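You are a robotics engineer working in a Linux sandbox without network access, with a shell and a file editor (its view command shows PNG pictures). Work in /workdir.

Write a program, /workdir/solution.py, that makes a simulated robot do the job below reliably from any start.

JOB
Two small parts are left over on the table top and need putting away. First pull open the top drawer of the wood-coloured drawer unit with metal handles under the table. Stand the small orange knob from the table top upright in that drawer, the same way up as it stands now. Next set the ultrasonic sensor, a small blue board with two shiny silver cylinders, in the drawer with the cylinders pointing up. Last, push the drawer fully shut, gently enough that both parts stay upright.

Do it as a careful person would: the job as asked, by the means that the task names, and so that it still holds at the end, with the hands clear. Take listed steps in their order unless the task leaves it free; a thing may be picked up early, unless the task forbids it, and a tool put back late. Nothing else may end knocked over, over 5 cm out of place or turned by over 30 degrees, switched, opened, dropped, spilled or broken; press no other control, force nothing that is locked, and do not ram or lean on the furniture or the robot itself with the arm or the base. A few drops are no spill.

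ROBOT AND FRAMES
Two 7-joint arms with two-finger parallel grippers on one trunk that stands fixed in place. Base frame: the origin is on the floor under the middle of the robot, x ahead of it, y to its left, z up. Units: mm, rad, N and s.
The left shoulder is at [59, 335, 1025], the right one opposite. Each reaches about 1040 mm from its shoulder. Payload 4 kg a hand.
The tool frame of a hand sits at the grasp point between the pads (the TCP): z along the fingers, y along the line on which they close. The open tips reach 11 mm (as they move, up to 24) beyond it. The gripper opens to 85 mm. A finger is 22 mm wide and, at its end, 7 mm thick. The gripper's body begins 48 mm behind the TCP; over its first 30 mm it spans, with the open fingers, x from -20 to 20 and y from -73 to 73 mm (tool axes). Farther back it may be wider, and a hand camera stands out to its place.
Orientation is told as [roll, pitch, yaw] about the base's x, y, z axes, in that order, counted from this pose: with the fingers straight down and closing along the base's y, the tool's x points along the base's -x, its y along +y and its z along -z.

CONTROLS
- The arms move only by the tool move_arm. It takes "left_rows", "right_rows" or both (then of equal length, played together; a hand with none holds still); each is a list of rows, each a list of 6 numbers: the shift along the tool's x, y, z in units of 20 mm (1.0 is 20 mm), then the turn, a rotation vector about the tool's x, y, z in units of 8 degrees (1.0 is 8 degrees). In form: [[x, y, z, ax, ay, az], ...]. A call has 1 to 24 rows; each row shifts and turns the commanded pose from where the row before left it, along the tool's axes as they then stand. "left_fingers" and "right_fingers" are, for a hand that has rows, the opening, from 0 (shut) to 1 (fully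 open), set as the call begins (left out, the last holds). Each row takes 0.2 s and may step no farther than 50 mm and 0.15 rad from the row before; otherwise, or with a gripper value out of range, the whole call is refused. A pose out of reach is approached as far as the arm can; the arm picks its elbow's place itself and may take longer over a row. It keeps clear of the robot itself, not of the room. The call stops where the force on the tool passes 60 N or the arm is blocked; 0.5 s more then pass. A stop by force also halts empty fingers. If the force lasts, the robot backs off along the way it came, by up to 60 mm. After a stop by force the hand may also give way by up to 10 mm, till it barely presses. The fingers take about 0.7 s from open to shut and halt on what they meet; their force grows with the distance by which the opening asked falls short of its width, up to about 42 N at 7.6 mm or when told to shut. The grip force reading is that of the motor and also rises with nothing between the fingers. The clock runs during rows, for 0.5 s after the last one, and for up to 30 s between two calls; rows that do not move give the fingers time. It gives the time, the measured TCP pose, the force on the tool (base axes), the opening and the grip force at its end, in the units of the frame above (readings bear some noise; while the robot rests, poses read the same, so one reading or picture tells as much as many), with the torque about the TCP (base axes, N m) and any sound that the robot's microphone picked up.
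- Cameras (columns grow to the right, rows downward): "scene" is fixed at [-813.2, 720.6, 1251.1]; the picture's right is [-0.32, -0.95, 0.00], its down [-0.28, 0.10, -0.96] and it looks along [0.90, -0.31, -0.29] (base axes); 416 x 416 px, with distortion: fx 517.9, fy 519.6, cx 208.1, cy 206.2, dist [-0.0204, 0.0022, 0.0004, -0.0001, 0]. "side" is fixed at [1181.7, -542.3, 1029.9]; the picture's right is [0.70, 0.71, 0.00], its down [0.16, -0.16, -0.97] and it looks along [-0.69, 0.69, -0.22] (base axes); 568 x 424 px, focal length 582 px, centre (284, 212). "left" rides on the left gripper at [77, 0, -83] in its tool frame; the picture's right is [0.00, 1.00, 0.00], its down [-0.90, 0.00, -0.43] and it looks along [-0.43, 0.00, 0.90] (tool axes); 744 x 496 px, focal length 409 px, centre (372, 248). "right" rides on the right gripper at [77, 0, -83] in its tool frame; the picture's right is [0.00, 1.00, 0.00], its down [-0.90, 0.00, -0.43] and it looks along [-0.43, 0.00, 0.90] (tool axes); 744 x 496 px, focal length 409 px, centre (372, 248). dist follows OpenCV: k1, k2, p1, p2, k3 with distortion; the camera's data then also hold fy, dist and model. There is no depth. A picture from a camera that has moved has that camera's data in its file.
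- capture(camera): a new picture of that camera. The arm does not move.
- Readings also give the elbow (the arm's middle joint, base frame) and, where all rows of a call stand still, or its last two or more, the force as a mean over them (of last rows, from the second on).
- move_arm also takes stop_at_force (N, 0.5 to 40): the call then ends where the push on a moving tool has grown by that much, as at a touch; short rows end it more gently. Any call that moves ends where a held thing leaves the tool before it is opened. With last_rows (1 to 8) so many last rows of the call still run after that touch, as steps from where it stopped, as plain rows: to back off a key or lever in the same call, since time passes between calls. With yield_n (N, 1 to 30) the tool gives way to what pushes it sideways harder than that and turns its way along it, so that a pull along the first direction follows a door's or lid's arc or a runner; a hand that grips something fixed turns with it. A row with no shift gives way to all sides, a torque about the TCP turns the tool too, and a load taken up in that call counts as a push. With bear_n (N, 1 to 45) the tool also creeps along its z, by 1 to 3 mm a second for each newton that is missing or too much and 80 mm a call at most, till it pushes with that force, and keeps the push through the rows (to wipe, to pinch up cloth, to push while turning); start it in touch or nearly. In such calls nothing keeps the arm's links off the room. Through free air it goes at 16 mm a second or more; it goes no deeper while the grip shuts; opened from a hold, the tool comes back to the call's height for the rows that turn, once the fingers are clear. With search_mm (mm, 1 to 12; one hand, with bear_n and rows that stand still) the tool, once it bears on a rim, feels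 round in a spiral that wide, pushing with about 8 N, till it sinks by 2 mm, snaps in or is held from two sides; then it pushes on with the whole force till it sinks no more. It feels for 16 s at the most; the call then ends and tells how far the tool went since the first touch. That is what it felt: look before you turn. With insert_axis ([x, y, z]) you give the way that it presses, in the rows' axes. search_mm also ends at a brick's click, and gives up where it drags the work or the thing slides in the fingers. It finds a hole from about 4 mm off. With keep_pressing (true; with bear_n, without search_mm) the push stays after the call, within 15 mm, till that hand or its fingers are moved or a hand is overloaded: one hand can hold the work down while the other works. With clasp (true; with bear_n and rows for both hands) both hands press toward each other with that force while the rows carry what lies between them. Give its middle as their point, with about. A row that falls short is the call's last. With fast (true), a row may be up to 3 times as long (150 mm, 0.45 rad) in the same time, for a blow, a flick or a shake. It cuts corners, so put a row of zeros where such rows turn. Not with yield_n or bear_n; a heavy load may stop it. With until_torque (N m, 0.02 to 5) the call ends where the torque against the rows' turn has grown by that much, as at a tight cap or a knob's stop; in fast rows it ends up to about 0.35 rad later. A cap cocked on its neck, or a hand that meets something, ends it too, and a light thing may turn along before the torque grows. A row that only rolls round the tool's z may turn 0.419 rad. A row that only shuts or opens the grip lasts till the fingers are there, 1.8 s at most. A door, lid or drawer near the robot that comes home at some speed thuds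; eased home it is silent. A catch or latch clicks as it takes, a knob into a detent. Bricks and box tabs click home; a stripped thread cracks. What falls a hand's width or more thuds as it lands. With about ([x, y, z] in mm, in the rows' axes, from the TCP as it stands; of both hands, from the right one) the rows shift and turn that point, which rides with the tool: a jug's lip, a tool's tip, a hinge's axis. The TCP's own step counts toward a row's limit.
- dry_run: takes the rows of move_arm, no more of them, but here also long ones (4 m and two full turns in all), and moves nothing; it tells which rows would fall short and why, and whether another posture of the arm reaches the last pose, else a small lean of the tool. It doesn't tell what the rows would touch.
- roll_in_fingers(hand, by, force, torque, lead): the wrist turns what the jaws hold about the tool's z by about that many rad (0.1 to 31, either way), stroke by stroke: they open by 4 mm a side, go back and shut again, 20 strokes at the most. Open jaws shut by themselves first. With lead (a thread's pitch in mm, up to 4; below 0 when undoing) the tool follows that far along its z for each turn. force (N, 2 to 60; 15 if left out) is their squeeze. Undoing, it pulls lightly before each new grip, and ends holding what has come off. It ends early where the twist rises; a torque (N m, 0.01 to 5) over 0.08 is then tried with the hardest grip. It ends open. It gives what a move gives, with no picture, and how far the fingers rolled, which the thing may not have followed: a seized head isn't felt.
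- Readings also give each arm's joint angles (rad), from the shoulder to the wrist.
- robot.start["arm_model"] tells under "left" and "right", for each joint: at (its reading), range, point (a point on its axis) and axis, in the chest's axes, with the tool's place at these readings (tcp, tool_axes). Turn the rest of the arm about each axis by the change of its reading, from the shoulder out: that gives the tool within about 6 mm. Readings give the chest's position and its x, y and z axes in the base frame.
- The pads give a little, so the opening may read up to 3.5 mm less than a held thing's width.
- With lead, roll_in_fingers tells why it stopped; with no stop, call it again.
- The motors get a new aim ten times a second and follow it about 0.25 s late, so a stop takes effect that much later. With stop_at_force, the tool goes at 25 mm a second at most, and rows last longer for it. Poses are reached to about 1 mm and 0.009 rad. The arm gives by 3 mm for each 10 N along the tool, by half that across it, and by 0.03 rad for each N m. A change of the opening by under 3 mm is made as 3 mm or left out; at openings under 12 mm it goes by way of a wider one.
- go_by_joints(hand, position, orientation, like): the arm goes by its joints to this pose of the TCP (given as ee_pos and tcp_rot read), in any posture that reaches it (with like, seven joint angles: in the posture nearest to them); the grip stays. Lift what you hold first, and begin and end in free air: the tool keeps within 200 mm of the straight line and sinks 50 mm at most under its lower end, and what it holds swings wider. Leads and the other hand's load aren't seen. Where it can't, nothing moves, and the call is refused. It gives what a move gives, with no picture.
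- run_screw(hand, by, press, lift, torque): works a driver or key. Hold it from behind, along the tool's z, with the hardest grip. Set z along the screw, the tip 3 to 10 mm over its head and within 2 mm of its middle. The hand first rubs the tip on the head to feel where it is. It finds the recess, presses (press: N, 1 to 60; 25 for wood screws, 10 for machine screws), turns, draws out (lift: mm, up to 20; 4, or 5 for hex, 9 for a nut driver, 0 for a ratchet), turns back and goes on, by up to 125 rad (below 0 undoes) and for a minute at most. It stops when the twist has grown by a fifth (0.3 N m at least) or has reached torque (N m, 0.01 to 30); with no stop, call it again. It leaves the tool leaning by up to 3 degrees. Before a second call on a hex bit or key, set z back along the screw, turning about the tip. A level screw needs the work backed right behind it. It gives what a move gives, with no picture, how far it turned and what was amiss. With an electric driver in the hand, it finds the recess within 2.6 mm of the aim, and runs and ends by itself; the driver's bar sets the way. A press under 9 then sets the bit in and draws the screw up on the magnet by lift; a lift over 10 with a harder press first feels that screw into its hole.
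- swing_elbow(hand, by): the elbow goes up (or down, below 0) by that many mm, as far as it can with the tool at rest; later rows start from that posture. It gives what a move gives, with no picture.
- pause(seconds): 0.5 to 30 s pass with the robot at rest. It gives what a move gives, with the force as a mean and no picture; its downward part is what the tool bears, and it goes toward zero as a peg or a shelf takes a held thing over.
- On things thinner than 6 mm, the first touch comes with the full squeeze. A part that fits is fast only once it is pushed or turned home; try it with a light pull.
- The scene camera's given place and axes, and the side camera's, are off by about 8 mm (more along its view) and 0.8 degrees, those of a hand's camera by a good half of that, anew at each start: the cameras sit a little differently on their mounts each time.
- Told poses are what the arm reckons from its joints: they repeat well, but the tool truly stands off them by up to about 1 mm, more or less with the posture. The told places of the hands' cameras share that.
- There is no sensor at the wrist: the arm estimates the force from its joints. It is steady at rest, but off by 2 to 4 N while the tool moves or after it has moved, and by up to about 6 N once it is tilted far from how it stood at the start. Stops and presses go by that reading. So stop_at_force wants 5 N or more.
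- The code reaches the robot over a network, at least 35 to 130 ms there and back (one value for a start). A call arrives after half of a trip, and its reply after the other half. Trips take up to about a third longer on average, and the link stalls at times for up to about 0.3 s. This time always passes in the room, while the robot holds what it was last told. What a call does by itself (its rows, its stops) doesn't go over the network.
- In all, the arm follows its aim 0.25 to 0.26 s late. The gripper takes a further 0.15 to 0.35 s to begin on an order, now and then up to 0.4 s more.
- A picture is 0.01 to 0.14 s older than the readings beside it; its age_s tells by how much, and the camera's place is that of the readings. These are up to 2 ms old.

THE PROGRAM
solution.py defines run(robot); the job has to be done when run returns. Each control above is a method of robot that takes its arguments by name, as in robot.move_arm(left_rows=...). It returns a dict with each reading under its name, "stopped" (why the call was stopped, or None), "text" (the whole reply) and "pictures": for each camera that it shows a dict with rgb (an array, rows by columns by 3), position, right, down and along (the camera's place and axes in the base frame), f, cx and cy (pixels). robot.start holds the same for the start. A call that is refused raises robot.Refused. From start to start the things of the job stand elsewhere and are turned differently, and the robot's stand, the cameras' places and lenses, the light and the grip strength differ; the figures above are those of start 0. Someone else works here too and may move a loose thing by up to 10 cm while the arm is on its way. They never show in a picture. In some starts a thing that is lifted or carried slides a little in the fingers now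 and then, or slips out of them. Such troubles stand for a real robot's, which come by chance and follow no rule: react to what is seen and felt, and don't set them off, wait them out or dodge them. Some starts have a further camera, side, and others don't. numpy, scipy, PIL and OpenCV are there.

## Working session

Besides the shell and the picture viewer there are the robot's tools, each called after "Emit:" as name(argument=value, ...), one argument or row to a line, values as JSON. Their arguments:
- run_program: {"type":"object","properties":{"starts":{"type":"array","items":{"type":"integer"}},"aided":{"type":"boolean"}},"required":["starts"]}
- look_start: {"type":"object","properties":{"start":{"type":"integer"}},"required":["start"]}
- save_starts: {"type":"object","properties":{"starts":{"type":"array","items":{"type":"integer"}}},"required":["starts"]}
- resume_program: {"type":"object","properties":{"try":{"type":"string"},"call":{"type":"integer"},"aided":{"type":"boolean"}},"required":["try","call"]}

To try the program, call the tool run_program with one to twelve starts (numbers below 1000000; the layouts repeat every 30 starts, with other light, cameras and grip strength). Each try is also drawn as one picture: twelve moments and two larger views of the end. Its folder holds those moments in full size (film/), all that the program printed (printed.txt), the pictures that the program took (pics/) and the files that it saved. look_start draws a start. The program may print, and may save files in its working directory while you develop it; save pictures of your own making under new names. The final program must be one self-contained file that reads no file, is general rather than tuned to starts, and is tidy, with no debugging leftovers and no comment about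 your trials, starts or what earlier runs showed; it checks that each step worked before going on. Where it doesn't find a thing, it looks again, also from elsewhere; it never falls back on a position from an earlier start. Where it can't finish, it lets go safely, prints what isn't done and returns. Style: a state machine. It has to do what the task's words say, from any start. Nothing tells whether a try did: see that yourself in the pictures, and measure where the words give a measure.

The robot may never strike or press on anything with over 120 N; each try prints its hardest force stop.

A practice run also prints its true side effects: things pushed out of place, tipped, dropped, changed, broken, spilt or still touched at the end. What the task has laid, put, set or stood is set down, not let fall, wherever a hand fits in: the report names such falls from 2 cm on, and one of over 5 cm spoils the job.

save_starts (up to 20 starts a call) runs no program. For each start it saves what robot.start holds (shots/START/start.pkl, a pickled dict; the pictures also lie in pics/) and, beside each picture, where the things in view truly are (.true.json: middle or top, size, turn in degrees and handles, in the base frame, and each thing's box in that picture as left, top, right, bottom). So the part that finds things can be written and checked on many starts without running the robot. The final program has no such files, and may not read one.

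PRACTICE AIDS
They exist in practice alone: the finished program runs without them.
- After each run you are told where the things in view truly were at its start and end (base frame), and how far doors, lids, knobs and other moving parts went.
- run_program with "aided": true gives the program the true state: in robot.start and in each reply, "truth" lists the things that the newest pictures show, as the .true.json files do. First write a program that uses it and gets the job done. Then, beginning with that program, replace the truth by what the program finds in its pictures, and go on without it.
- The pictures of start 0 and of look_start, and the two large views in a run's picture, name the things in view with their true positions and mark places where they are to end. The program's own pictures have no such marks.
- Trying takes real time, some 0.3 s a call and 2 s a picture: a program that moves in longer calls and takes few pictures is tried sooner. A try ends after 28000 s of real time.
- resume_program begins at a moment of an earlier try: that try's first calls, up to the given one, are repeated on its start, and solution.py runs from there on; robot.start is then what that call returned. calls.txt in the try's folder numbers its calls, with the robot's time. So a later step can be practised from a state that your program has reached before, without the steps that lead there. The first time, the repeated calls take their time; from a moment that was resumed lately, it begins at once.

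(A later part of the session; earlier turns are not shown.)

```bash
cd /workdir/dev && wc -l *.py && cat p0_head.py p2_motion.py
```

```text
   108 aided.py
    34 cov.py
    13 crop.py
    31 drop.py
    31 drop2.py
    58 dry.py
    48 explib.py
    20 expo.py
    37 fault.py
     7 hb.py
    15 holdst.py
    24 kin.py
    27 lib.py
    19 low.py
    20 m2.py
    24 meas.py
    11 mo.py
    37 mock.py
     9 mp.py
    15 near.py
    66 p0_head.py
   152 p1a_pics.py
    31 p1b_handle.py
   220 p1c_parts.py
   403 p2_motion.py
   190 p3_plan.py
   497 p4_job.py
     6 prof.py
    27 refs.py
    13 rep.py
    22 slips.py
    45 spy.py
    39 srs.py
    14 strk.py
    17 t1.py
    16 t10.py
    12 t2.py
    28 t3.py
    13 t4.py
    25 t5.py
    23 t6.py
    37 t7.py
    18 t8.py
    44 t9.py
    30 tip.py
  2576 total
"""Put the orange knob and the ultrasonic sensor away in the top drawer, and shut it.

Lengths are in mm and angles in rad, in the robot's base frame unless stated.
"""
from dataclasses import dataclass, replace
from functools import cached_property
from itertools import combinations, cycle, product

import cv2
import numpy as np
from scipy.optimize import least_squares
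from scipy.spatial import ConvexHull
from scipy.spatial.transform import Rotation

HANDS = ("left", "right")
OTHER = {"left": "right", "right": "left"}
UP = np.array([0.0, 0.0, 1.0])
FINGERS_DOWN = np.diag([-1.0, 1.0, -1.0])
FULL_OPENING = 85.0
HALF_PAD = 11.0
CAMERA_AT = np.array([77.0, 0.0, -83.0])
CAMERA_LOOKS = np.array([-0.43, 0.0, 0.903])


class Trouble(Exception):
    """A step did not work; the message says what was found."""


# ---------------------------------------------------------------- geometry

def unit(v):
    return v / np.linalg.norm(v, axis=-1, keepdims=True)


def wrap(angle):
    return (angle + np.pi) % (2 * np.pi) - np.pi


def heading(azimuth):
    return np.array([np.cos(azimuth), np.sin(azimuth), 0.0])


def azimuth_of(v):
    return float(np.arctan2(v[1], v[0]))


def turn_z(a):
    c, s, o = np.cos(a), np.sin(a), np.zeros_like(a)
    return np.stack([c, -s, o, s, c, o, o, o, o + 1], -1).reshape(np.shape(a) + (3, 3))


def turn_y(a):
    c, s, o = np.cos(a), np.sin(a), np.zeros_like(a)
    return np.stack([c, o, s, o, o + 1, o, -s, o, c], -1).reshape(np.shape(a) + (3, 3))


def tool_axes(azimuth, lean, roll=0.0):
    """Fingers leaning from straight down toward the azimuth; at roll 0 the camera is on top."""
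    return turn_z(azimuth) @ turn_y(-lean) @ np.diag([1.0, -1.0, -1.0]) @ turn_z(roll)


def tip_reach(opening):
    """How far the finger tips reach beyond the TCP at this opening."""
    return np.sqrt(57.0 ** 2 - (opening / 2 - 5) ** 2) - 32.5


# ---------------------------------------------------------------- furniture

def box_distance(points, boxes):
    """The distance from each point to the nearest box; negative inside."""
    low, high = np.array(boxes, float).transpose(1, 2, 0)
    outside = np.array([np.maximum(low[axis] - points[..., axis, None], points[..., axis, None] - high[axis])
                        for axis in range(3)])
    return (np.sqrt((np.maximum(outside, 0) ** 2).sum(0)) + np.minimum(outside.max(0), 0)).min(-1)


@dataclass
class Table:
    top: float
    inward: np.ndarray      # level unit vector from the front edge into the table
    edge: float             # the front edge is where point @ inward equals this

    THICKNESS = 36.0
    FRAME = 135.0           # how far down the frame under the top reaches
    HEADROOM = 35.0         # for the things that lie on it

    @cached_property
    def left(self):
        return np.cross(UP, self.inward)

    @cached_property
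    def axes(self):
        return np.column_stack([self.inward, self.left, UP])

    @property
    def azimuth(self):
        return azimuth_of(self.inward)

    @property
    def ahead(self):
        """How far along the edge the place straight ahead of the robot is."""
        return self.edge / self.inward[0] * self.left[0]

    def point(self, depth, along, height=0.0):
        return self.axes @ [self.edge + depth, along, self.top + height]

    def depth(self, points):
        return points @ self.inward - self.edge

    def hides(self, eye, point):
        """Whether the top or the frame under it is in the line of sight to a point."""
        line = eye + (point - eye) * np.linspace(0, 0.9, 40)[:, None]
        return box_distance(line @ self.axes, self.boxes()[:2]).min() < -3

    def boxes(self, headroom=0.0):
        """The top, the frame under it and the tall things at the back, in the table's axes."""
        e, t = self.edge, self.top
        return [([e, -3000, t - 40], [3000, 3000, t + headroom]),
                ([e + 65, -3000, t - self.FRAME], [3000, 3000, t]),
                ([e + 125, -3000, 0], [3000, 3000, t]),
                ([e + 420, -3000, t], [3000, 3000, t + 200])]


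@dataclass
class Drawer:
    """The drawer's parts are laid out from the middle of its handle, in the table's axes."""
    table: Table
    shut: np.ndarray
    pulled: float = 0.0

    FLOOR = -26.0
    BAR_RADIUS = 6.0
    BAR_LENGTH = 170.0
    INSIDE_FRONT = 70.0
    INSIDE_HALF_WIDTH = 163.0

    @property
    def handle(self):
        return self.shut - self.table.inward * self.pulled

    def point(self, behind, aside, above=0.0):
        return self.handle + self.table.axes @ [behind, aside, self.FLOOR + above]

    def local(self, points):
        return (points - self.handle) @ self.table.axes

    def covers(self, points, margin=0.0):
        """Whether these points lie over the drawer's floor."""
        at = self.local(points)
        return ((at[..., 0] > self.INSIDE_FRONT + margin)
                & (np.abs(at[..., 1]) < self.INSIDE_HALF_WIDTH - margin))

    def boxes(self):
        w = self.INSIDE_HALF_WIDTH
        parts = [([-6, -90, -6], [36, 90, 6]),
                 ([36, -200, -60], [54, 200, 58]),
                 ([54, -w, -60], [self.INSIDE_FRONT, w, 33]),
                 ([54, w, -60], [600, w + 14, 33]),
                 ([54, -w - 14, -60], [600, -w, 33]),
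                 ([54, -w, -60], [600, w, self.FLOOR])]
        return list(self.handle @ self.table.axes + parts)


class Room:
    """What is known of the furniture, for keeping the arms clear of it."""

    TRUNK = [([-120, -470, 680], [160, 470, 740]), ([-90, -90, 0], [90, 90, 740]),
             ([-90, -60, 740], [40, 60, 1300])]

    def __init__(self):
        self.table = None
        self.drawer = None

    def clearance(self, centres, radii, headroom=0.0):
        """The smallest gap between the furniture and a set of balls (last but one axis)."""
        gap = box_distance(centres, self.TRUNK)
        if self.table:
            boxes = self.table.boxes(headroom) + (self.drawer.boxes() if self.drawer else [])
            gap = np.minimum(gap, box_distance(centres @ self.table.axes, boxes))
        return (gap - radii).min(-1)

    def catches(self, points):
        """Whether the table or the open drawer lies under these points."""
        return (self.table.depth(points) > 15) | self.drawer.covers(points, 35)


# ---------------------------------------------------------------- arms

# Balls (x, y, z, radius in the tool frame) round the hand behind its fingers.
HAND_BALLS = np.array([
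    [0, 0, -65, 28], [0, 48, -75, 22], [0, -48, -75, 22], [0, 0, -100, 42], [0, 0, -135, 44],
    [82, 0, -93, 26], [-44, 0, -98, 26], [58, 24, -152, 26], [58, -24, -152, 26],
    [0, 0, -185, 44], [0, 0, -245, 46]], float)


def finger_balls(opening):
    y, tip = opening / 2, tip_reach(opening)
    return np.array([[0, side * (y + out), tip - back, radius] for side in (-1, 1)
                     for out, back, radius in ((3, 8, 12), (7, 35, 15), (17, 62, 20))])


class Kinematics:
    """One arm as a shoulder, an elbow and a wrist, with the swing of the elbow left free."""

    SWINGS = np.radians(np.arange(-80.0, 81.0, 5.0))
    COMFORT = np.array([0.5, 0.4, 1.3, 0.25, 1.3, 0.5, 1.0])

    def __init__(self, start, hand):
        model = start["arm_model"][hand]
        chest, origin = np.array(start["chest axes"]).T, np.array(start["chest position"])
        points = np.array(model["point"]) @ chest.T + origin
        axes = np.array(model["axis"]) @ chest.T
        upper, fore = points[3] - points[1], points[5] - points[3]
        tool = chest @ model["tcp"] + origin - points[5]
        self.low, self.high = np.array(model["range"]).T
        self.shoulder = np.array([points[0, 0], points[0, 1], points[1, 2]])
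        self.lengths = np.linalg.norm([upper, fore, tool], axis=1)
        self.signs = np.sign([axes[0, 2], 1, axes[2] @ upper, 1, axes[4] @ fore, 1, axes[6] @ tool])

    def forward(self, joints):
        """Elbow, wrist, TCP and tool axes for any array of postures."""
        a = np.moveaxis(np.asarray(joints) * self.signs, -1, 0)
        axes = turn_z(a[0]) @ turn_y(a[1])
        elbow = self.shoulder + axes[..., 2] * self.lengths[0]
        axes = axes @ turn_z(a[2]) @ turn_y(a[3])
        wrist = elbow + axes[..., 2] * self.lengths[1]
        axes = axes @ turn_z(a[4]) @ turn_y(a[5]) @ turn_z(a[6] + np.pi)
        return elbow, wrist, wrist + axes[..., 2] * self.lengths[2], axes

    def stretch(self, position, axes):
        """The wrist's distance from the shoulder as a share of the most there can be."""
        wrist = position - axes[:, 2] * self.lengths[2]
        return np.linalg.norm(wrist - self.shoulder) / self.lengths[:2].sum()

    def postures(self, position, axes):
        """The postures for a pose, by wrist bend and elbow swing, and how awkward each is."""
        upper, fore, tool = self.lengths
        line = position - axes[:, 2] * tool - self.shoulder
        span = np.clip(np.linalg.norm(line), upper - fore + 1, upper + fore - 1)
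        along = unit(line)
        above = unit(UP - along * along[2])
        spread = np.arccos((upper ** 2 + span ** 2 - fore ** 2) / (2 * upper * span))
        arm = along * np.cos(spread) + np.sin(spread) * (
            np.outer(np.cos(self.SWINGS), above) + np.outer(np.sin(self.SWINGS), np.cross(above, along)))
        a1, a2 = np.arctan2(arm[:, 1], arm[:, 0]), np.arccos(arm[:, 2])
        frame = turn_z(a1) @ turn_y(a2)
        forearm = np.einsum("nji,nj->ni", frame, unit(along * span - arm * upper))
        a3, a4 = np.arctan2(forearm[:, 1], forearm[:, 0]), np.arccos(forearm[:, 2])
        rest = (frame @ turn_z(a3) @ turn_y(a4)).transpose(0, 2, 1) @ axes @ turn_z(np.pi)
        a5 = np.arctan2(rest[:, 1, 2], rest[:, 0, 2])
        a6 = np.arccos(np.clip(rest[:, 2, 2], -1, 1))
        a7 = np.arctan2(rest[:, 2, 1], -rest[:, 2, 0])
        joints = self.signs * np.concatenate([
            np.column_stack([a1, a2, a3, a4, a5, a6, a7]),
            np.column_stack([a1, a2, a3, a4, wrap(a5 + np.pi), -a6, wrap(a7 + np.pi)])])
        spare = np.minimum(joints - self.low, self.high - joints)
        cost = 4 * (np.maximum(self.COMFORT - spare, 0) ** 2).sum(1) + 0.4 * np.tile(self.SWINGS, 2) ** 2
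        cost += 0.15 * joints[:, 4] ** 2 + 25 * np.maximum(0.1 - spare.min(1), 0)
        cost[spare.min(1) < 0.04] = np.inf
        if self.stretch(position, axes) > 0.98:
            cost[:] = np.inf
        return joints, cost

    def balls(self, joints, opening):
        """Centres and radii of balls that cover the arm in these postures."""
        elbow, wrist, tcp, axes = self.forward(joints)
        hand = np.vstack([finger_balls(opening), HAND_BALLS])
        links = [a + (b - a) * share for a, b in ((self.shoulder, elbow), (elbow, wrist))
                 for share in (0.25, 0.5, 0.75, 1.0)]
        centres = np.concatenate([tcp[..., None, :] + hand[:, :3] @ np.swapaxes(axes, -1, -2),
                                  np.stack(links, -2)], -2)
        return centres, np.concatenate([hand[:, 3], [55, 55, 60, 70, 55, 48, 45, 50]])


class Arms:
    """Moves the two arms and keeps their latest readings."""

    def __init__(self, robot, room):
        self.robot, self.room = robot, room
        self.reading = robot.start
        self.model = {hand: Kinematics(robot.start, hand) for hand in HANDS}
        self.random = np.random.default_rng(0)
        self.barred = {hand: [] for hand in HANDS}      # postures that the arm could not be brought to

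    def position(self, hand):
        return np.array(self.reading[hand + "_ee_pos"], float)

    def axes(self, hand):
        return Rotation.from_euler("xyz", self.reading[hand + "_tcp_rot"]).as_matrix() @ FINGERS_DOWN

    def joints(self, hand):
        return np.array(self.reading[hand + "_joint angles"], float)

    def opening(self, hand):
        return float(self.reading[hand + "_opening"])

    def play(self, hand, rows, **options):
        """Runs rows of any number; returns why they were stopped, or None."""
        rows = np.asarray(rows, float).tolist()
        for first in range(0, len(rows), 24):
            self.reading = self.robot.move_arm(**{hand + "_rows": rows[first:first + 24]}, **options)
            if self.reading["stopped"]:
                return self.reading["stopped"]
        return None

    def grip(self, hand, opening):
        """Sets the fingers; returns the opening that they reach."""
        self.play(hand, np.zeros((4, 6)), **{hand + "_fingers": min(opening / FULL_OPENING, 1.0)})
        return self.opening(hand)

    def rows_to(self, hand, position, axes, step):
        begin = self.axes(hand)
        shift = position - self.position(hand)
        turn = np.zeros(3) if axes is None else Rotation.from_matrix(begin.T @ axes).as_rotvec()
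        count = int(max(np.linalg.norm(shift) / step, np.linalg.norm(turn) / 0.08)) + 1
        frames = begin @ Rotation.from_rotvec(np.outer(np.arange(count) / count, turn)).as_matrix()
        return np.hstack([shift @ frames / 20, np.tile(turn / np.radians(8), (count, 1))]) / count

    def slide(self, hand, position, axes=None, step=15.0):
        """Moves the tool on a straight line, so many mm to a row."""
        stopped = self.play(hand, self.rows_to(hand, position, axes, step))
        if stopped or np.linalg.norm(self.position(hand) - position) > 8:
            raise Trouble(stopped or f"the {hand} hand fell short of its aim")

    def feel(self, hand, position, axes=None, step=2.0, force=6.0):
        """Moves the tool slowly on a straight line; tells whether it was stopped on the way."""
        return bool(self.play(hand, self.rows_to(hand, position, axes, step), stop_at_force=force))

    def clearance(self, hand, joints, headroom=0.0):
        """How far this arm, in these postures, stays from the furniture and the rest of the robot."""
        other = OTHER[hand]
        centres, radii = self.model[hand].balls(joints, self.opening(hand))
        others, other_radii = self.model[other].balls(self.joints(other), self.opening(other))
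        gap = self.room.clearance(centres, radii, headroom)
        for centre, radius in zip(others[9:], other_radii[9:]):
            apart = np.linalg.norm(centres - centre, axis=-1) - radii - radius
            gap = np.minimum(gap, apart.min(-1) - 20)
        for model, below in product(self.model.values(), (0, 100, 200)):
            apart = np.linalg.norm(centres - model.shoulder + below * UP, axis=-1) - radii - 80
            gap = np.minimum(gap, apart[..., :-8].min(-1))
        return gap

    def sequence(self, hand, poses):
        """The best postures for poses that follow on one another, and how awkward they are."""
        joints, costs = map(np.array, zip(*(self.model[hand].postures(*pose) for pose in poses)))
        steps = np.abs(np.diff(joints, axis=0)).max(-1, initial=0)
        cost = costs.max(0) + (np.maximum(steps - 0.5, 0) ** 2).sum(0)
        for barred in self.barred[hand]:
            cost[np.abs(joints[0] - barred).max(1) < 0.25] += 5
        best = np.argmin(cost + 0.01 * np.abs(joints[0] - self.joints(hand)).sum(1))
        return joints[:, best], cost[best]

    def posture(self, hand, poses):
        path, cost = self.sequence(hand, poses)
        return path[0], cost

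    def faults(self, hand, paths, ends, carrying):
        """For each path, how much too near it comes to things, and how much worse it treats a load.

        The ends of the whole way may be tight. A load is to stay low, level and over furniture.
        """
        headroom = 0.0 if carrying else Table.HEADROOM
        wanted = self.clearance(hand, ends, headroom) - 2 + 40 * np.abs(paths[..., None, :] - ends).max(-1)
        near = np.maximum(np.minimum(wanted.min(-1), 40) - self.clearance(hand, paths, headroom), 0).max(-1)
        if not carrying:
            return near, np.zeros_like(near)
        _, _, tcp, axes = self.model[hand].forward(paths)
        ceiling = self.model[hand].forward(ends)[2][:, 2].max() + 15
        return near, (40 * (~self.room.catches(tcp)).mean(-1) + 0.1 * np.maximum(tcp[..., 2].max(-1) - ceiling, 0)
                      + 20 * np.maximum(np.abs(axes[..., 2, 1]).max(-1) - 0.25, 0))

    def detour(self, hand, begin, goal, ends, carrying):
        """The best posture to pass between two others, by a random search."""
        model, best = self.model[hand], (np.inf, (begin + goal) / 2)
        count = 12 + int(8 * np.abs(goal - begin).max())
        for spread in (0.12, 0.25, 0.12, 0.5, 0.12, 0.06):
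            vias = best[1] + spread * self.random.normal(size=(120, 7))
            vias = np.clip(vias, model.low + 0.1, model.high - 0.1)
            paths = np.concatenate([np.linspace(begin, vias, count, axis=1),
                                    np.linspace(vias, goal, count, axis=1)], 1)
            cost = sum(self.faults(hand, paths, ends, carrying))
            cost += 2 * self.faults(hand, vias[:, None], ends, carrying)[0]
            cost += 3 * np.linalg.norm(vias - (begin + goal) / 2, axis=1)
            if cost.min() < best[0]:
                best = (cost.min(), vias[cost.argmin()])
        return best[1]

    def route(self, hand, goal, carrying):
        """Postures that lead clear of everything to the goal, or None."""
        way = [self.joints(hand), goal]
        ends = np.array(way)
        while True:
            near, rough = self.faults(hand, np.linspace(way[:-1], way[1:], 80, axis=1), ends, carrying)
            if near.max() < 4 and (len(way) > 2 or not rough.any()):
                return way[1:]
            if len(way) == 6:
                return way[1:] if near.max() < 15 else None
            leg = near.argmax()
            way.insert(leg + 1, self.detour(hand, way[leg], way[leg + 1], ends, carrying))

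    def swing(self, hand, goal, pose=None, splits=3):
        """Goes by the joints to a posture; a way that is too bowed for one move is halved."""
        model, begin = self.model[hand], self.joints(hand)
        shares = np.linspace(0, 1, 12)[:, None]
        way = model.forward(begin + (goal - begin) * shares)[2]
        bow = np.linalg.norm(way - way[0] - (way[-1] - way[0]) * shares, axis=1).max()
        sag = way[[0, -1], 2].min() - way[:, 2].min()
        if (bow < 160 and sag < 35) or not splits:
            position, axes = pose or model.forward(goal)[2:]
            angles = Rotation.from_matrix(axes @ FINGERS_DOWN).as_euler("xyz")
            try:
                self.reading = self.robot.go_by_joints(
                    hand=hand, position=position.tolist(), orientation=angles.tolist(), like=goal.tolist())
            except self.robot.Refused:
                if not splits:
                    raise
            else:
                if self.reading["stopped"]:
                    raise Trouble(self.reading["stopped"])
                return
        self.swing(hand, (begin + goal) / 2, None, splits - 1)
        self.swing(hand, goal, pose, splits - 1)

    def travel(self, hand, position, axes, then=(), carrying=False):
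        """Goes through free air to a pose, in a posture that also suits the poses that follow."""
        goal, cost = self.posture(hand, [(position, axes), *then])
        if not np.isfinite(cost):
            raise Trouble(f"a pose is out of reach of the {hand} arm")
        route = self.route(hand, goal, carrying) or self.route(hand, goal, carrying)
        if route is None and not carrying:
            for joints in self.route(hand, self.posture(hand, [self.rest(hand)])[0], False) or []:
                self.swing(hand, joints)
            route = self.route(hand, goal, False)
        if route is None:
            self.barred[hand].append(goal)
            raise Trouble(f"no clear way for the {hand} arm")
        try:
            for joints in route:
                self.swing(hand, joints, (position, axes) if joints is goal else None)
        except self.robot.Refused:
            self.barred[hand].append(goal)
            raise

    def viewpoint(self, hand, aim, azimuth, lean, roll, distance):
        """(cost, pose) to point the camera at a place as nearly in the way asked as can be."""
        best = (np.inf, None)
        for turn, tilt, scale in product((0, -0.3, 0.3, -0.6, 0.6), (0, -0.15, 0.15, -0.3, 0.3, -0.5, 0.5),
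                                         (1, 0.85, 1.15, 0.7)):
            cost = 3 * turn ** 2 + 8 * tilt ** 2 + 6 * (scale - 1) ** 2
            if cost < best[0]:
                axes = tool_axes(azimuth + turn, lean + tilt, roll)
                eye = aim - axes @ CAMERA_LOOKS * distance * scale
                pose = (eye - axes @ CAMERA_AT, axes)
                joints, awkward = self.posture(hand, [pose])
                cost += awkward + 3 * bool(self.room.table and self.room.table.hides(eye, aim + 40 * UP))
                if cost < best[0] and self.room.clearance(
                        *self.model[hand].balls(joints, FULL_OPENING), Table.HEADROOM / 2) > 40:
                    best = (cost, pose)
        return best

    def rest(self, hand):
        """A pose out of the way, high on the arm's own side."""
        shoulder = self.model[hand].shoulder
        azimuth = 0.7 * np.sign(shoulder[1])
        return shoulder + 400 * heading(azimuth) + 20 * UP, tool_axes(azimuth, 0.2)

    def park(self, hand):
        if np.linalg.norm(self.rest(hand)[0] - self.position(hand)) > 20:
            self.travel(hand, *self.rest(hand))
```

```bash
cd /workdir/dev && cat p3_plan.py
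```

```text
# ---------------------------------------------------------------- plans

PITCH = np.radians(70.0)    # turns a part far enough to settle on its next face


@dataclass
class Stroke:
    """How a hand moves the drawer; it stands straighter the farther the handle is out from under the table."""
    hand: str
    drawer: Drawer
    begin: float
    end: float
    roll: float
    skew: float
    standoff: float     # how far from the handle the hand arrives and leaves

    FLAT_RUN = 100.0
    LENGTHS = (340.0, 320.0, 300.0, 280.0, 260.0)

    def pose(self, pulled, back=0.0):
        table = self.drawer.table
        outmost = max(self.begin, self.end, self.LENGTHS[-1])
        lean = np.interp(pulled, [self.FLAT_RUN, outmost], np.radians([55, 27]))
        axes = tool_axes(table.azimuth, lean, self.roll) @ turn_y(self.skew)
        return self.drawer.shut - table.inward * pulled - axes[:, 2] * back, axes

    def poses(self):
        """From the hand's arrival to its retreat."""
        along = [self.pose(pulled) for pulled in np.linspace(self.begin, self.end, 5)]
        return [self.pose(self.begin, self.standoff), *along, self.pose(self.end, self.standoff)]


def plan_stroke(arms, drawer, hands, ends):
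    """The hand and hold that suit the arms best for moving the drawer to one of these ends, the first if may be."""
    best = (np.inf, None)
    for hand, roll, skew, end, standoff in product(hands, (np.pi / 2, -np.pi / 2), (0, 0.3, 0.55), ends, (70, 50)):
        stroke = Stroke(hand, drawer, drawer.pulled, end, roll, -skew, standoff)
        cost = 0.025 * (ends[0] - end) + 1.5 * skew + 0.1 * (70 - standoff)
        if cost >= best[0]:
            continue
        path, awkward = arms.sequence(hand, stroke.poses())
        centres, radii = arms.model[hand].balls(path, 20)
        gap = (box_distance(centres, Room.TRUNK) - radii).min()
        cost += awkward + 0.15 * max(35 - gap, 0)
        if cost < best[0] and gap > 10:
            best = (cost, stroke)
    if best[1] is None:
        raise Trouble("neither hand can work the drawer")
    return best[1]


@dataclass
class Grasp:
    """A hand's hold on a part that stands on a level surface, the finger tips just clear of it."""
    hand: str
    foot: np.ndarray
    azimuth: float
    lean: float
    width: float
    opening: float

    TIP_GAP = 3.0

    def pose(self, up=0.0, back=0.0):
        axes, low_side = tool_axes(self.azimuth, self.lean), -np.copysign(HALF_PAD, self.lean)
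        corner = (self.foot + (self.TIP_GAP + up) * UP
                  + heading(self.azimuth) * low_side * np.cos(2 * self.lean))
        return corner - axes @ [low_side, 0.0, tip_reach(self.width) + back], axes

    def touch_down(self):
        """How far below its pose the hand is when the open fingers meet the surface."""
        return self.TIP_GAP + (tip_reach(self.width) - tip_reach(self.opening)) * np.cos(self.lean)

    def footprint(self):
        """Points of the surface that the fingers cover on their way in."""
        aside = np.linspace(self.width / 2 + 7, self.opening / 2 + 12, 6)
        return grid(self.foot, heading(self.azimuth), heading(self.azimuth + np.pi / 2),
                    np.arange(-26.0, 15.0, 4.0), np.concatenate([aside, -aside]))

    def gap(self, room):
        """How far the hand stays from the furniture on its way in, the surface left out."""
        position, axes = self.pose()
        balls = np.vstack([finger_balls(self.opening) - [0, 0, 0, 4], HAND_BALLS])
        centres = position - np.outer([0, 40, 80, 130], axes[:, 2])[:, None] + balls[:, :3] @ axes.T
        centres[:, :6, 2] = np.maximum(centres[:, :6, 2], self.foot[2] + balls[:6, 3] + 31)
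        return room.clearance(centres, balls[:, 3]).min()

    def cost(self, arms):
        """How tight and awkward this hold is; infinite if it cannot be taken."""
        gap = self.gap(arms.room)
        if gap < 5:
            return np.inf
        path, awkward = arms.sequence(self.hand, [self.pose(back=110), self.pose()])
        centres, radii = arms.model[self.hand].balls(path, self.opening)
        if arms.room.clearance(centres[:, -8:], radii[-8:]).min() < 10:
            return np.inf
        stretch = arms.model[self.hand].stretch(*self.pose())
        return awkward + 0.1 * max(35 - gap, 0) + 30 * max(stretch - 0.95, 0)


def cheapest(options, further_cost):
    """The best of some (cost, option) pairs once a further, slow cost is added, with its whole cost."""
    best = (np.inf, None)
    for cost, option in sorted(options, key=lambda pair: pair[0]):
        if cost >= best[0]:
            break
        cost += further_cost(option)
        if cost < best[0]:
            best = (cost, option)
    return best


def holds(part, shoulder):
    """Ways to take a part as it lies: (azimuth, width, cost, pitches that turn it toward upright).

    A tipped part may also be taken askew; the closing fingers then draw it straight.
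    """
    seen = part.seen
    ahead, back = ((), ()) if seen.upright else ((PITCH,), (-PITCH,)) if seen.on_side else ((PITCH, -PITCH),) * 2
    if part.depth is None and not seen.on_side:
        around = azimuth_of(seen.foot - shoulder) + np.radians(np.arange(-180, 180, 20))
        return [(azimuth, part.width, 0.0, ahead) for azimuth in around]
    ways = [(seen.azimuth, part.width, 0.0, ahead), (seen.azimuth + np.pi, part.width, 0.0, back)]
    across = part.depth if seen.upright else np.ptp(part.extent(seen.tilt), axis=0)[0]
    for turn, skew in product((np.pi / 2, -np.pi / 2), np.radians([0] if seen.upright else range(-60, 61, 20))):
        width = across * np.cos(skew) + min(part.width, 2 * HALF_PAD + across) * abs(np.sin(skew))
        ways.append((seen.azimuth + turn + skew, width, 1.5 + 5 * abs(skew), ()))
    return ways


def plan_place(arms, grasp, spots, facing=None):
    """Where among the (cost, foot) spots a part held like this is best set down, and at what cost.

    A part that is still to be righted has its top toward facing, counted from the hand's azimuth;
    it is put where the hand can come at it from that side.
    """
    shoulder = arms.model[grasp.hand].shoulder
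    most = 60 if grasp.lean > 0 and facing is None else 180
    options = [(cost + 0.2 * abs(turn), replace(grasp, foot=foot, azimuth=azimuth_of(foot - shoulder) + turn))
               for cost, foot in spots for turn in np.radians(np.arange(-most, most + 1, 20))]

    def further_cost(place):
        cost = place.cost(arms)
        if facing is not None and np.isfinite(cost):
            cost += replace(place, azimuth=place.azimuth + facing + np.pi, lean=np.radians(40)).cost(arms)
        return cost

    return cheapest(options, further_cost)


def plan_move(arms, part, patch, hands, spots, failed):
    """The best grasp for a part and the place to take it to, or None. A tipped part is turned on the way."""
    seen, options, places = part.seen, [], {}
    upright = seen.upright
    for hand in hands:
        shoulder = arms.model[hand].shoulder
        for (azimuth, width, cost, pitches), spare, shift in product(
                holds(part, shoulder), (22.0, 12.0), (0,) if upright else (0, -6, 6)):
            pins = 8 * bool(part.depth and width != part.width)
            grasp = Grasp(hand, seen.foot + shift * heading(azimuth), azimuth, 0.0, width, width + spare + pins)
            cost += (22 - spare) / 10 + abs(shift) / 3 + 12 * patch.clutter(grasp.footprint())
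            cost += 0.2 * abs(wrap(azimuth - azimuth_of(seen.foot - shoulder)))
            cost += sum(4 * np.cos((azimuth - other.azimuth) / 2) ** 20 for other in failed
                        if np.linalg.norm(other.foot - grasp.foot) < 15)
            for lean, pitch in product(np.radians(np.arange(-35, 56, 5)), (0.0, *pitches)):
                if pitch == 0 and lean > 0:
                    effort = 3 * abs(lean - np.radians(25)) + 6 * (not upright)
                elif pitch != 0 and shift == 0 and -0.62 < lean + pitch < 0.97:
                    effort = 0.0
                else:
                    continue
                options.append((cost + effort, (replace(grasp, lean=lean), pitch)))

    def place_for(grasp, pitch):
        quarters = None if upright or pitch else round((seen.azimuth - grasp.azimuth) / (np.pi / 2)) % 4
        if quarters is not None and part.depth is None and not seen.on_side:
            quarters = 2
        width = grasp.width if upright or pitch else part.width
        key = (grasp.hand, round(grasp.lean + pitch, 2), width, quarters)
        if key not in places:
            held = replace(grasp, lean=grasp.lean + pitch, width=width, opening=width + 22)
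            places[key] = plan_place(arms, held, spots, quarters and quarters * np.pi / 2)
        return places[key]

    def further_cost(option):
        cost = option[0].cost(arms)
        return cost + place_for(*option)[0] if np.isfinite(cost) else cost

    best = cheapest(options, further_cost)[1]
    return best and (best[0], place_for(*best)[1])
```

```bash
cd /workdir/dev && cat p4_job.py
```

```text
# ---------------------------------------------------------------- the job

class Job:
    """A state machine. Each state is a method that returns the next state, or raises Trouble."""

    USUAL_TABLE_HEIGHT = 750.0      # only to aim the first views; the height is then measured
    CARRY_HEIGHT = 40.0
    VISITS = 30                     # of one state for one part, before the job is given up

    def __init__(self, robot):
        self.robot = robot
        self.room = Room()
        self.arms = Arms(robot, self.room)
        self.mounts = {hand: np.zeros(6) for hand in HANDS}
        self.hands = []             # those whose cameras have been measured
        self.hand = HANDS[0]        # the one at work
        self.overview = []          # the table as it was at first
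        self.patch = None           # the surface round the part that is to be taken
        self.parts = make_parts()
        self.stroke = None
        self.grasp = None
        self.place = None
        self.failed_grasps = []
        self.failed_places = []
        self.ruled_out = []         # likenesses of a tipped part that could not be taken
        self.on_handle = False
        self.holding = False
        self.opened = False
        self.shut = False
        self.history = []

    @property
    def table(self):
        return self.room.table

    @property
    def drawer(self):
        return self.room.drawer

    @property
    def drawer_moved(self):
        """Whether the drawer has come along with the hand, so that its line of travel is known."""
        return self.opened or bool(self.drawer and self.drawer.pulled > 15)

    @property
    def part(self):
        """The first part that is not yet put away, or None."""
        return next((part for part in self.parts if not part.stowed), None)

    def earlier_visits(self, state):
        """How often this state has been entered before, for the part that is now due."""
        return self.history.count((state.__name__, self.part and self.part.name)) - 1

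    def run(self):
        state = self.find_table
        while state:
            self.history.append((state.__name__, self.part and self.part.name))
            if self.earlier_visits(state) >= self.VISITS:
                state = self.give_up
            try:
                state = state()
            except (Trouble, self.robot.Refused) as trouble:
                print(f"{state.__name__}: {trouble}")
                state = self.recover

    # ------------------------------------------------------------ looking

    def picture(self, hand, shots=None):
        shots = shots or self.robot.capture(camera=hand)["pictures"]
        return Picture(shots[hand], self.mounts[hand], self.arms.position(hand),
                       self.arms.axes(hand), self.arms.opening(hand))

    def use(self, hand):
        self.arms.park(OTHER[hand])
        self.hand = hand

    def look(self, aim, lean, distance, azimuth=None, roll=0.0, hands=None):
        """A picture of a place by the hand that is best placed for it, or None. Lean and roll are in degrees."""
        views = []
        for hand in hands or self.hands:
            line = aim - self.arms.model[hand].shoulder
            cost, pose = self.arms.viewpoint(hand, aim, azimuth_of(line) if azimuth is None else azimuth,
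                                             np.radians(lean), np.radians(roll), distance)
            views.append((cost + np.linalg.norm(line) / 300 + 0.4 * (hand != self.hand), hand, pose))
        _, hand, pose = min(views)
        if not pose:
            return None
        self.use(hand)
        self.arms.travel(hand, *pose)
        if self.arms.opening(hand) < 60:
            self.arms.grip(hand, 70)
        return self.picture(hand)

    def in_drawer(self, foot):
        return foot[2] < self.table.top - 50

    def was_bare(self, foot, reach):
        """Whether the first views of the table showed nothing round this place."""
        return min(patch.clutter(level_grid(foot, reach, 5.0)) for patch in self.overview) < 0.03

    def other_parts(self, part):
        return [other.seen.foot for other in self.parts if other.seen and other is not part]

    def may_lie(self, part, foot):
        """Whether a likeness of the tipped part here cannot be put down to something else."""
        for places, near in ((self.other_parts(part), 25), (self.ruled_out, 10)):
            if any(np.linalg.norm(foot - place) < near for place in places):
                return False
        away = np.linalg.norm((foot - part.left_at)[:2])
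        return self.in_drawer(foot) or away < 60 or (away < 280 and self.was_bare(foot, 15))

    def spot(self, part, picture, centre, reach, tipped=False):
        """The best sighting of a part near a place on the table or in the drawer, or None."""
        if not picture:
            return None
        in_drawer = self.in_drawer(centre)
        patch = Patch(picture, centre if in_drawer else np.append(centre[:2], self.table.top), reach)

        def supported(seen):
            return self.drawer.covers(seen.foot) if in_drawer else 0 < self.table.depth(seen.foot) < 450

        found = list(filter(supported, part.find(patch)))
        if tipped and not found:
            found = [seen for seen in filter(supported, part.find_tipped(patch)) if self.may_lie(part, seen.foot)]
        return max(found, key=lambda seen: seen.score, default=None)

    def drawer_middle(self):
        """The middle of as much of the drawer's floor as is out from under the table."""
        return self.drawer.point((Drawer.INSIDE_FRONT - self.table.depth(self.drawer.handle)) / 2, 0.0)

    def spots(self):
        """(cost, foot) for places in the drawer and, dearer, for bare places on the table over it."""
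        seen, spots = self.part.seen, []
        for behind, aside in product(range(120, 260, 15), range(-100, 101, 25)):
            foot = self.drawer.point(behind, aside)
            spots.append((0.01 * max(self.table.depth(foot) + 40, 0) + 0.003 * abs(abs(aside) - 50), foot))
        middle = self.drawer.shut @ self.table.left
        for depth, along in product((55, 100), range(-120, 241, 60)):
            foot = self.table.point(depth, middle + along)
            if self.was_bare(foot, 45) and not (seen.upright and np.linalg.norm(foot - seen.foot) < 50):
                spots.append(((20 if seen.upright else 8) + 0.003 * abs(along), foot))
        for other in self.other_parts(self.part) + [place.foot for place in self.failed_places]:
            gaps = [np.linalg.norm(foot - other) for _, foot in spots]
            spots = [(cost + 0.15 * max(90 - gap, 0), foot) for (cost, foot), gap in zip(spots, gaps) if gap > 65]
        return spots

    # ------------------------------------------------------------ states: the table and the drawer

    def find_table(self):
        if not self.earlier_visits(self.find_table):
            pictures = [self.picture(hand, self.robot.start["pictures"]) for hand in HANDS]
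        else:
            pictures = []
            for hand, turn in product(HANDS, (-0.7, 0.0, 0.7)):
                aim = self.arms.model[hand].shoulder * [1, 0.5, 0] + 650 * heading(turn)
                pictures.append(self.look(aim + self.USUAL_TABLE_HEIGHT * UP, 45, 480, hands=[hand]))
        self.room.table = find_edge([picture for picture in pictures if picture], self.USUAL_TABLE_HEIGHT)
        if not self.table:
            raise Trouble("the table's edge is not in sight")
        return self.measure_table

    def measure_table(self):
        """Three views by each hand that reaches the table give its height and the cameras' mounts."""
        heights, self.hands, self.overview = [], [], []
        shift = (0, 120, -120)[self.earlier_visits(self.measure_table) % 3]
        for hand in HANDS:
            shoulder = self.arms.model[hand].shoulder
            if self.table.depth(shoulder) < -800:
                continue
            along, away = shoulder @ self.table.left, 100 - self.table.depth(shoulder)
            inboard = np.sign(self.table.ahead - along)
            along += inboard * np.sqrt(max(650 ** 2 - away ** 2, 130 ** 2))
            for further in (shift, shift + 150):
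                aim = self.table.point(100, along + inboard * further)
                pictures = [self.look(aim, lean, distance, roll=roll, hands=[hand])
                            for lean, roll, distance in ((55, 0, 400), (20, 80, 320), (20, -80, 320))]
                height = all(pictures) and calibrate(pictures, self.table, aim)
                if height:
                    heights.append(height)
                    self.hands.append(hand)
                    self.overview += [Patch(picture, np.append(aim[:2], height), 1) for picture in pictures]
                    break
        if not heights or np.ptp(heights) > 8:
            raise Trouble("the views of the table do not agree on its height")
        self.table.top = float(np.mean(heights))
        self.room.table = fit_edge([patch.picture for patch in self.overview], self.table) or self.table
        return self.find_handle

    def top_handle(self, aim, lean, distance):
        picture = self.look(aim, lean, distance, self.table.azimuth)
        bars = find_handles(picture, self.table) if picture else []
        if self.drawer_moved:
            bars = [bar for bar in bars if np.linalg.norm(self.drawer.local(bar)[1:]) < 40]
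        return next(iter(bars), None)

    def find_handle(self):
        """Looks along under the table for the highest handle, then nearer till two views agree.

        A handle with room for another drawer above it only tells where to look.
        """
        lowest = self.table.top - Table.FRAME - 170
        if self.drawer_moved:
            aims = [self.drawer.handle]
        else:
            shift = (0, 80, -80)[self.earlier_visits(self.find_handle) % 3]
            aims = [self.table.point(100, self.table.ahead / 3 + along + shift, -250)
                    for along in (-100, -350, 150, -600, 400)]
        for aim in aims:
            bar = self.top_handle(aim, 60, 400)
            for lean, distance in ((75, 240), (62, 300), (70, 270)):
                if bar is None:
                    break
                before, bar = bar, self.top_handle(np.append(bar[:2], max(bar[2], lowest)), lean, distance)
                if bar is not None and bar[2] > lowest and np.linalg.norm(bar - before) < 8:
                    return self.note_handle((2 * bar + before) / 3)
        if self.drawer_moved:
            return self.note_handle(self.drawer.handle)
        raise Trouble("the top drawer's handle is not in sight")

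    def note_handle(self, bar):
        if self.drawer_moved:
            self.drawer.pulled = max((self.drawer.shut - bar) @ self.table.inward, 0.0)
            self.drawer.shut = bar + self.table.inward * self.drawer.pulled
        else:
            self.room.drawer = Drawer(self.table, bar)
        return self.shut_drawer if self.opened else self.open_drawer

    def take_handle(self, ends):
        arms = self.arms
        stroke = self.stroke = plan_stroke(arms, self.drawer, self.hands, ends)
        self.use(stroke.hand)
        arrival, *way = stroke.poses()
        arms.grip(self.hand, 36)
        arms.travel(self.hand, *arrival, then=way)
        self.on_handle = True
        if arms.feel(self.hand, *way[0], step=6, force=12):
            raise Trouble("the fingers met something on their way to the handle")
        arms.grip(self.hand, 0)
        self.check_handle()

    def check_handle(self):
        if not 7 < self.arms.opening(self.hand) < 16:
            raise Trouble("the handle is not in the fingers")

    def draw(self, pulled, step):
        """Moves the held drawer till it stands out by this much."""
        try:
            self.arms.slide(self.hand, *self.stroke.pose(pulled), step=step)
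        finally:
            self.drawer.pulled = (self.drawer.shut - self.arms.position(self.hand)) @ self.table.inward
        self.check_handle()

    def leave_handle(self):
        self.arms.grip(self.hand, 30)
        self.on_handle = False
        self.back_away(self.stroke.standoff)

    def back_away(self, distance):
        arms = self.arms
        arms.slide(self.hand, arms.position(self.hand) - distance * arms.axes(self.hand)[:, 2])

    def open_drawer(self):
        self.take_handle(Stroke.LENGTHS)
        if self.drawer.pulled < Stroke.FLAT_RUN:
            self.draw(Stroke.FLAT_RUN, 10)
        self.draw(self.stroke.end, 12)
        self.opened = True
        self.leave_handle()
        return self.find_part

    def shut_drawer(self):
        """Pushes slowly, and the last of the way by feel, till the drawer goes no farther."""
        self.take_handle([0.0])
        for pulled, step in ((Stroke.FLAT_RUN, 8), (15.0, 6)):
            if self.drawer.pulled > pulled:
                self.draw(pulled, step)
        home = self.arms.feel(self.hand, *self.stroke.pose(-20), step=1.5, force=14)
        self.drawer.pulled = (self.drawer.shut - self.arms.position(self.hand)) @ self.table.inward
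        if not home or self.drawer.pulled > 4:
            raise Trouble("the drawer did not come home")
        self.leave_handle()
        return self.check_drawer

    def check_drawer(self):
        """Sees that the drawer has stayed where it was pushed."""
        for lean, distance in ((75, 240), (62, 300), (70, 270)):
            bar = self.top_handle(self.drawer.handle, lean, distance)
            if bar is not None and np.linalg.norm(bar - self.drawer.shut) < 6:
                self.shut = True
                return self.finish
        raise Trouble("the handle is not seen where the shut drawer has it")

    # ------------------------------------------------------------ states: the parts

    def hints(self, part):
        """Places where the part may be: where it was, then what earlier and new pictures suggest."""
        if part.seen:
            yield part.seen.foot
        else:
            found = [self.spot(part, patch.picture, patch.centre, 350) for patch in self.overview]
            for seen in sorted(filter(None, found), key=lambda seen: -seen.score)[:2]:
                yield seen.foot
        middle = self.drawer.shut @ self.table.left
        table = [self.table.point(160, middle + along) for along in (0, 300, -250, 600)]
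        drawer = [self.drawer.point(*at) for at in product((110, 220), (-90, 90)) if part.handled]
        places = drawer + table if part.seen and self.in_drawer(part.seen.foot) else table[:1] + drawer + table[1:]
        for lean, place in product((25, 45), places):
            in_drawer = self.in_drawer(place)
            picture = self.look(place, lean, 280 if in_drawer else 360)
            seen = self.spot(part, picture, place, 170 if in_drawer else 330, tipped=part.handled)
            if seen:
                yield seen.foot

    def find_part(self):
        """Follows each hint till the part is seen from close above, each time from another angle."""
        part = self.part
        for hint, lean in zip(self.hints(part), cycle((25, 40, 10))):
            for _ in range(3):
                picture = self.look(hint, lean, 220 if part.handled else 270)
                seen = self.spot(part, picture, hint, 150, tipped=part.handled)
                if not seen:
                    break
                if np.linalg.norm(seen.foot - hint) < (50 if seen.upright else 15):
                    part.seen, self.patch = seen, Patch(picture, seen.foot, 1)
                    return self.plan_part
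                hint = seen.foot
        print(f"The {part.name} is nowhere to be seen.")
        return self.give_up

    def plan_part(self):
        """Chooses the next move. A part that fell upright into the drawer is set down anew if that is safe."""
        part = self.part
        standing = part.seen.upright and self.in_drawer(part.seen.foot)
        move = None
        if not standing or (part.fell and not self.failed_grasps):
            move = plan_move(self.arms, part, self.patch, self.hands, self.spots(), self.failed_grasps)
        if standing and (not move or move[0].gap(self.room) < 15):
            part.stowed = True
            return self.check_parts
        if not move:
            self.ruled_out.append(part.seen.foot)
            raise Trouble(f"no hand can take the {part.name} where it is seen")
        self.grasp, self.place = move
        return self.approach_part

    def follow_part(self, tolerance):
        """Looks whether the part is still before the fingers, and aims the grasp at it anew."""
        part, grasp = self.part, self.grasp
        seen = self.spot(part, self.picture(self.hand), part.seen.foot, 45)
        turn = seen and wrap(2 * (seen.azimuth - part.seen.azimuth)) / 2
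        if not seen or np.linalg.norm(seen.foot - part.seen.foot) > tolerance or abs(turn) > 0.15:
            raise Trouble(f"the {part.name} is not seen where it was")
        part.seen = seen
        grasp.foot, grasp.azimuth = seen.foot, grasp.azimuth + turn

    def approach_part(self):
        arms, grasp = self.arms, self.grasp
        self.use(grasp.hand)
        self.failed_grasps.append(grasp)
        arms.travel(self.hand, *grasp.pose(back=110), then=[grasp.pose()])
        arms.grip(self.hand, grasp.opening)
        upright = self.part.seen.upright
        if upright:
            self.follow_part(12)
        arms.slide(self.hand, *grasp.pose(up=15, back=12))
        if upright:
            self.follow_part(6)
        return self.take_part

    def take_part(self):
        """Feels for the surface on both sides of the part, rises a little, grips and lifts."""
        arms, grasp = self.arms, self.grasp
        self.part.left_at = grasp.foot
        touched = arms.feel(self.hand, *grasp.pose(up=-24), step=2.2)
        height = arms.position(self.hand)[2] - grasp.pose()[0][2] + grasp.touch_down()
        if not touched or height > 5:
            raise Trouble("the fingers did not come down on the bare surface")
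        arms.slide(self.hand, *grasp.pose(up=height))
        width = arms.grip(self.hand, 0)
        least, most = (grasp.width,) * 2 if self.part.seen.upright else (self.part.height, grasp.opening - 8)
        if not least - 4.5 < width < most + 4.5:
            arms.grip(self.hand, grasp.opening)
            self.ruled_out += [grasp.foot] * (width < 5)
            raise Trouble(f"the fingers closed to {width:.0f} mm, which is not the {self.part.name}")
        self.failed_grasps, self.ruled_out = [], []
        self.holding = True
        arms.slide(self.hand, *grasp.pose(up=self.CARRY_HEIGHT), step=10)
        return self.carry_part

    def check_hold(self):
        if self.arms.opening(self.hand) < 10:
            raise Trouble(f"the {self.part.name} is no longer in the fingers")

    def carry_part(self):
        """Carries the part low over the table, and past its edge only where the drawer lies below."""
        arms, place = self.arms, self.place
        self.check_hold()
        here = arms.position(self.hand)
        descending = self.in_drawer(place.foot) and not self.in_drawer(here)
        way = [place.pose(back=130) if descending else place.pose(up=self.CARRY_HEIGHT), place.pose()]
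        aside = self.drawer.local(here)[1]
        if descending and abs(aside) > 130:
            foot = self.table.point(50, self.drawer.shut @ self.table.left + 70 * np.sign(aside))
            stop = replace(place, foot=foot).pose(up=self.CARRY_HEIGHT)
            if np.isfinite(arms.posture(self.hand, [stop, *way])[1]):
                arms.travel(self.hand, *stop, then=way, carrying=True)
        arms.travel(self.hand, *way[0], then=way[1:], carrying=True)
        self.check_hold()
        return self.set_part_down

    def set_part_down(self):
        """Lowers the part till it stands on the surface, and only then lets go."""
        arms, place, part = self.arms, self.place, self.part
        upright = part.seen.upright
        self.failed_places.append(place)
        arms.slide(self.hand, *place.pose(up=10 if upright else 22, back=10))
        touched = arms.feel(self.hand, *place.pose(up=-18), step=2.2)
        self.check_hold()
        if not touched or arms.position(self.hand)[2] > place.pose(up=14 if upright else 22)[0][2]:
            raise Trouble(f"the {part.name} did not come to stand")
        self.failed_places.pop()
        arms.grip(self.hand, arms.opening(self.hand) + 18)
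        self.holding = part.fell = False
        part.seen, part.left_at = Sighting(place.foot, 0.0), place.foot
        part.stowed = upright and self.in_drawer(place.foot)
        self.back_away(130)
        return self.check_parts if part.stowed else self.find_part

    def check_parts(self):
        """Sees that all that has been put away stands upright in the drawer."""
        picture = self.picture(self.hand)
        for part in self.parts:
            if part.stowed:
                seen = self.spot(part, picture, part.seen.foot, 60)
                for lean, distance in ((25, 260), (40, 300)):
                    seen = seen or self.spot(part, self.look(part.seen.foot, lean, distance), part.seen.foot, 100)
                part.seen, part.stowed = seen or part.seen, bool(seen)
        return self.find_part if self.part else self.shut_drawer

    # ------------------------------------------------------------ states: endings and mishaps

    def recover(self):
        """Frees the hand and takes the job up again at the step that failed."""
        arms = self.arms
        if self.on_handle:
            self.leave_handle()
            return self.find_handle
        if self.holding and arms.grip(self.hand, 0) < 10:
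            self.holding, self.part.fell = False, True
            below = self.part.left_at = arms.position(self.hand)
            over_table = self.table.depth(below) > 0 and not self.in_drawer(below)
            self.part.seen = Sighting(np.append(below[:2], self.table.top) if over_table
                                      else self.drawer_middle(), 0.0)
        if self.table and arms.clearance(self.hand, arms.joints(self.hand)) < 30:
            self.back_away(70)
        if self.holding:
            self.place = plan_place(arms, self.place, self.spots())[1] or self.place
            return self.carry_part
        if not self.table:
            return self.find_table
        if not self.hands:
            return self.measure_table
        if self.opened and self.part:
            return self.find_part
        return self.find_handle

    def give_up(self):
        """Sets down what is held, lets go and stands clear."""
        arms = self.arms
        try:
            if self.on_handle:
                self.leave_handle()
            if self.holding:
                arms.feel(self.hand, arms.position(self.hand) - 350 * UP, step=4)
                arms.grip(self.hand, arms.opening(self.hand) + 18)
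                self.back_away(70)
        except (Trouble, self.robot.Refused) as trouble:
            print(f"give_up: {trouble}")
        return self.finish()

    def finish(self):
        for hand in (self.hand, OTHER[self.hand]):
            try:
                self.arms.park(hand)
            except (Trouble, self.robot.Refused) as trouble:
                print(f"finish: {trouble}")
        steps = [("opening the drawer", self.opened),
                 *((f"putting the {part.name} away", part.stowed) for part in self.parts),
                 ("shutting the drawer", self.shut)]
        undone = [step for step, done in steps if not done]
        print("Not done: " + ", ".join(undone) + "." if undone else "The job is done.")


def run(robot):
    Job(robot).run()
```

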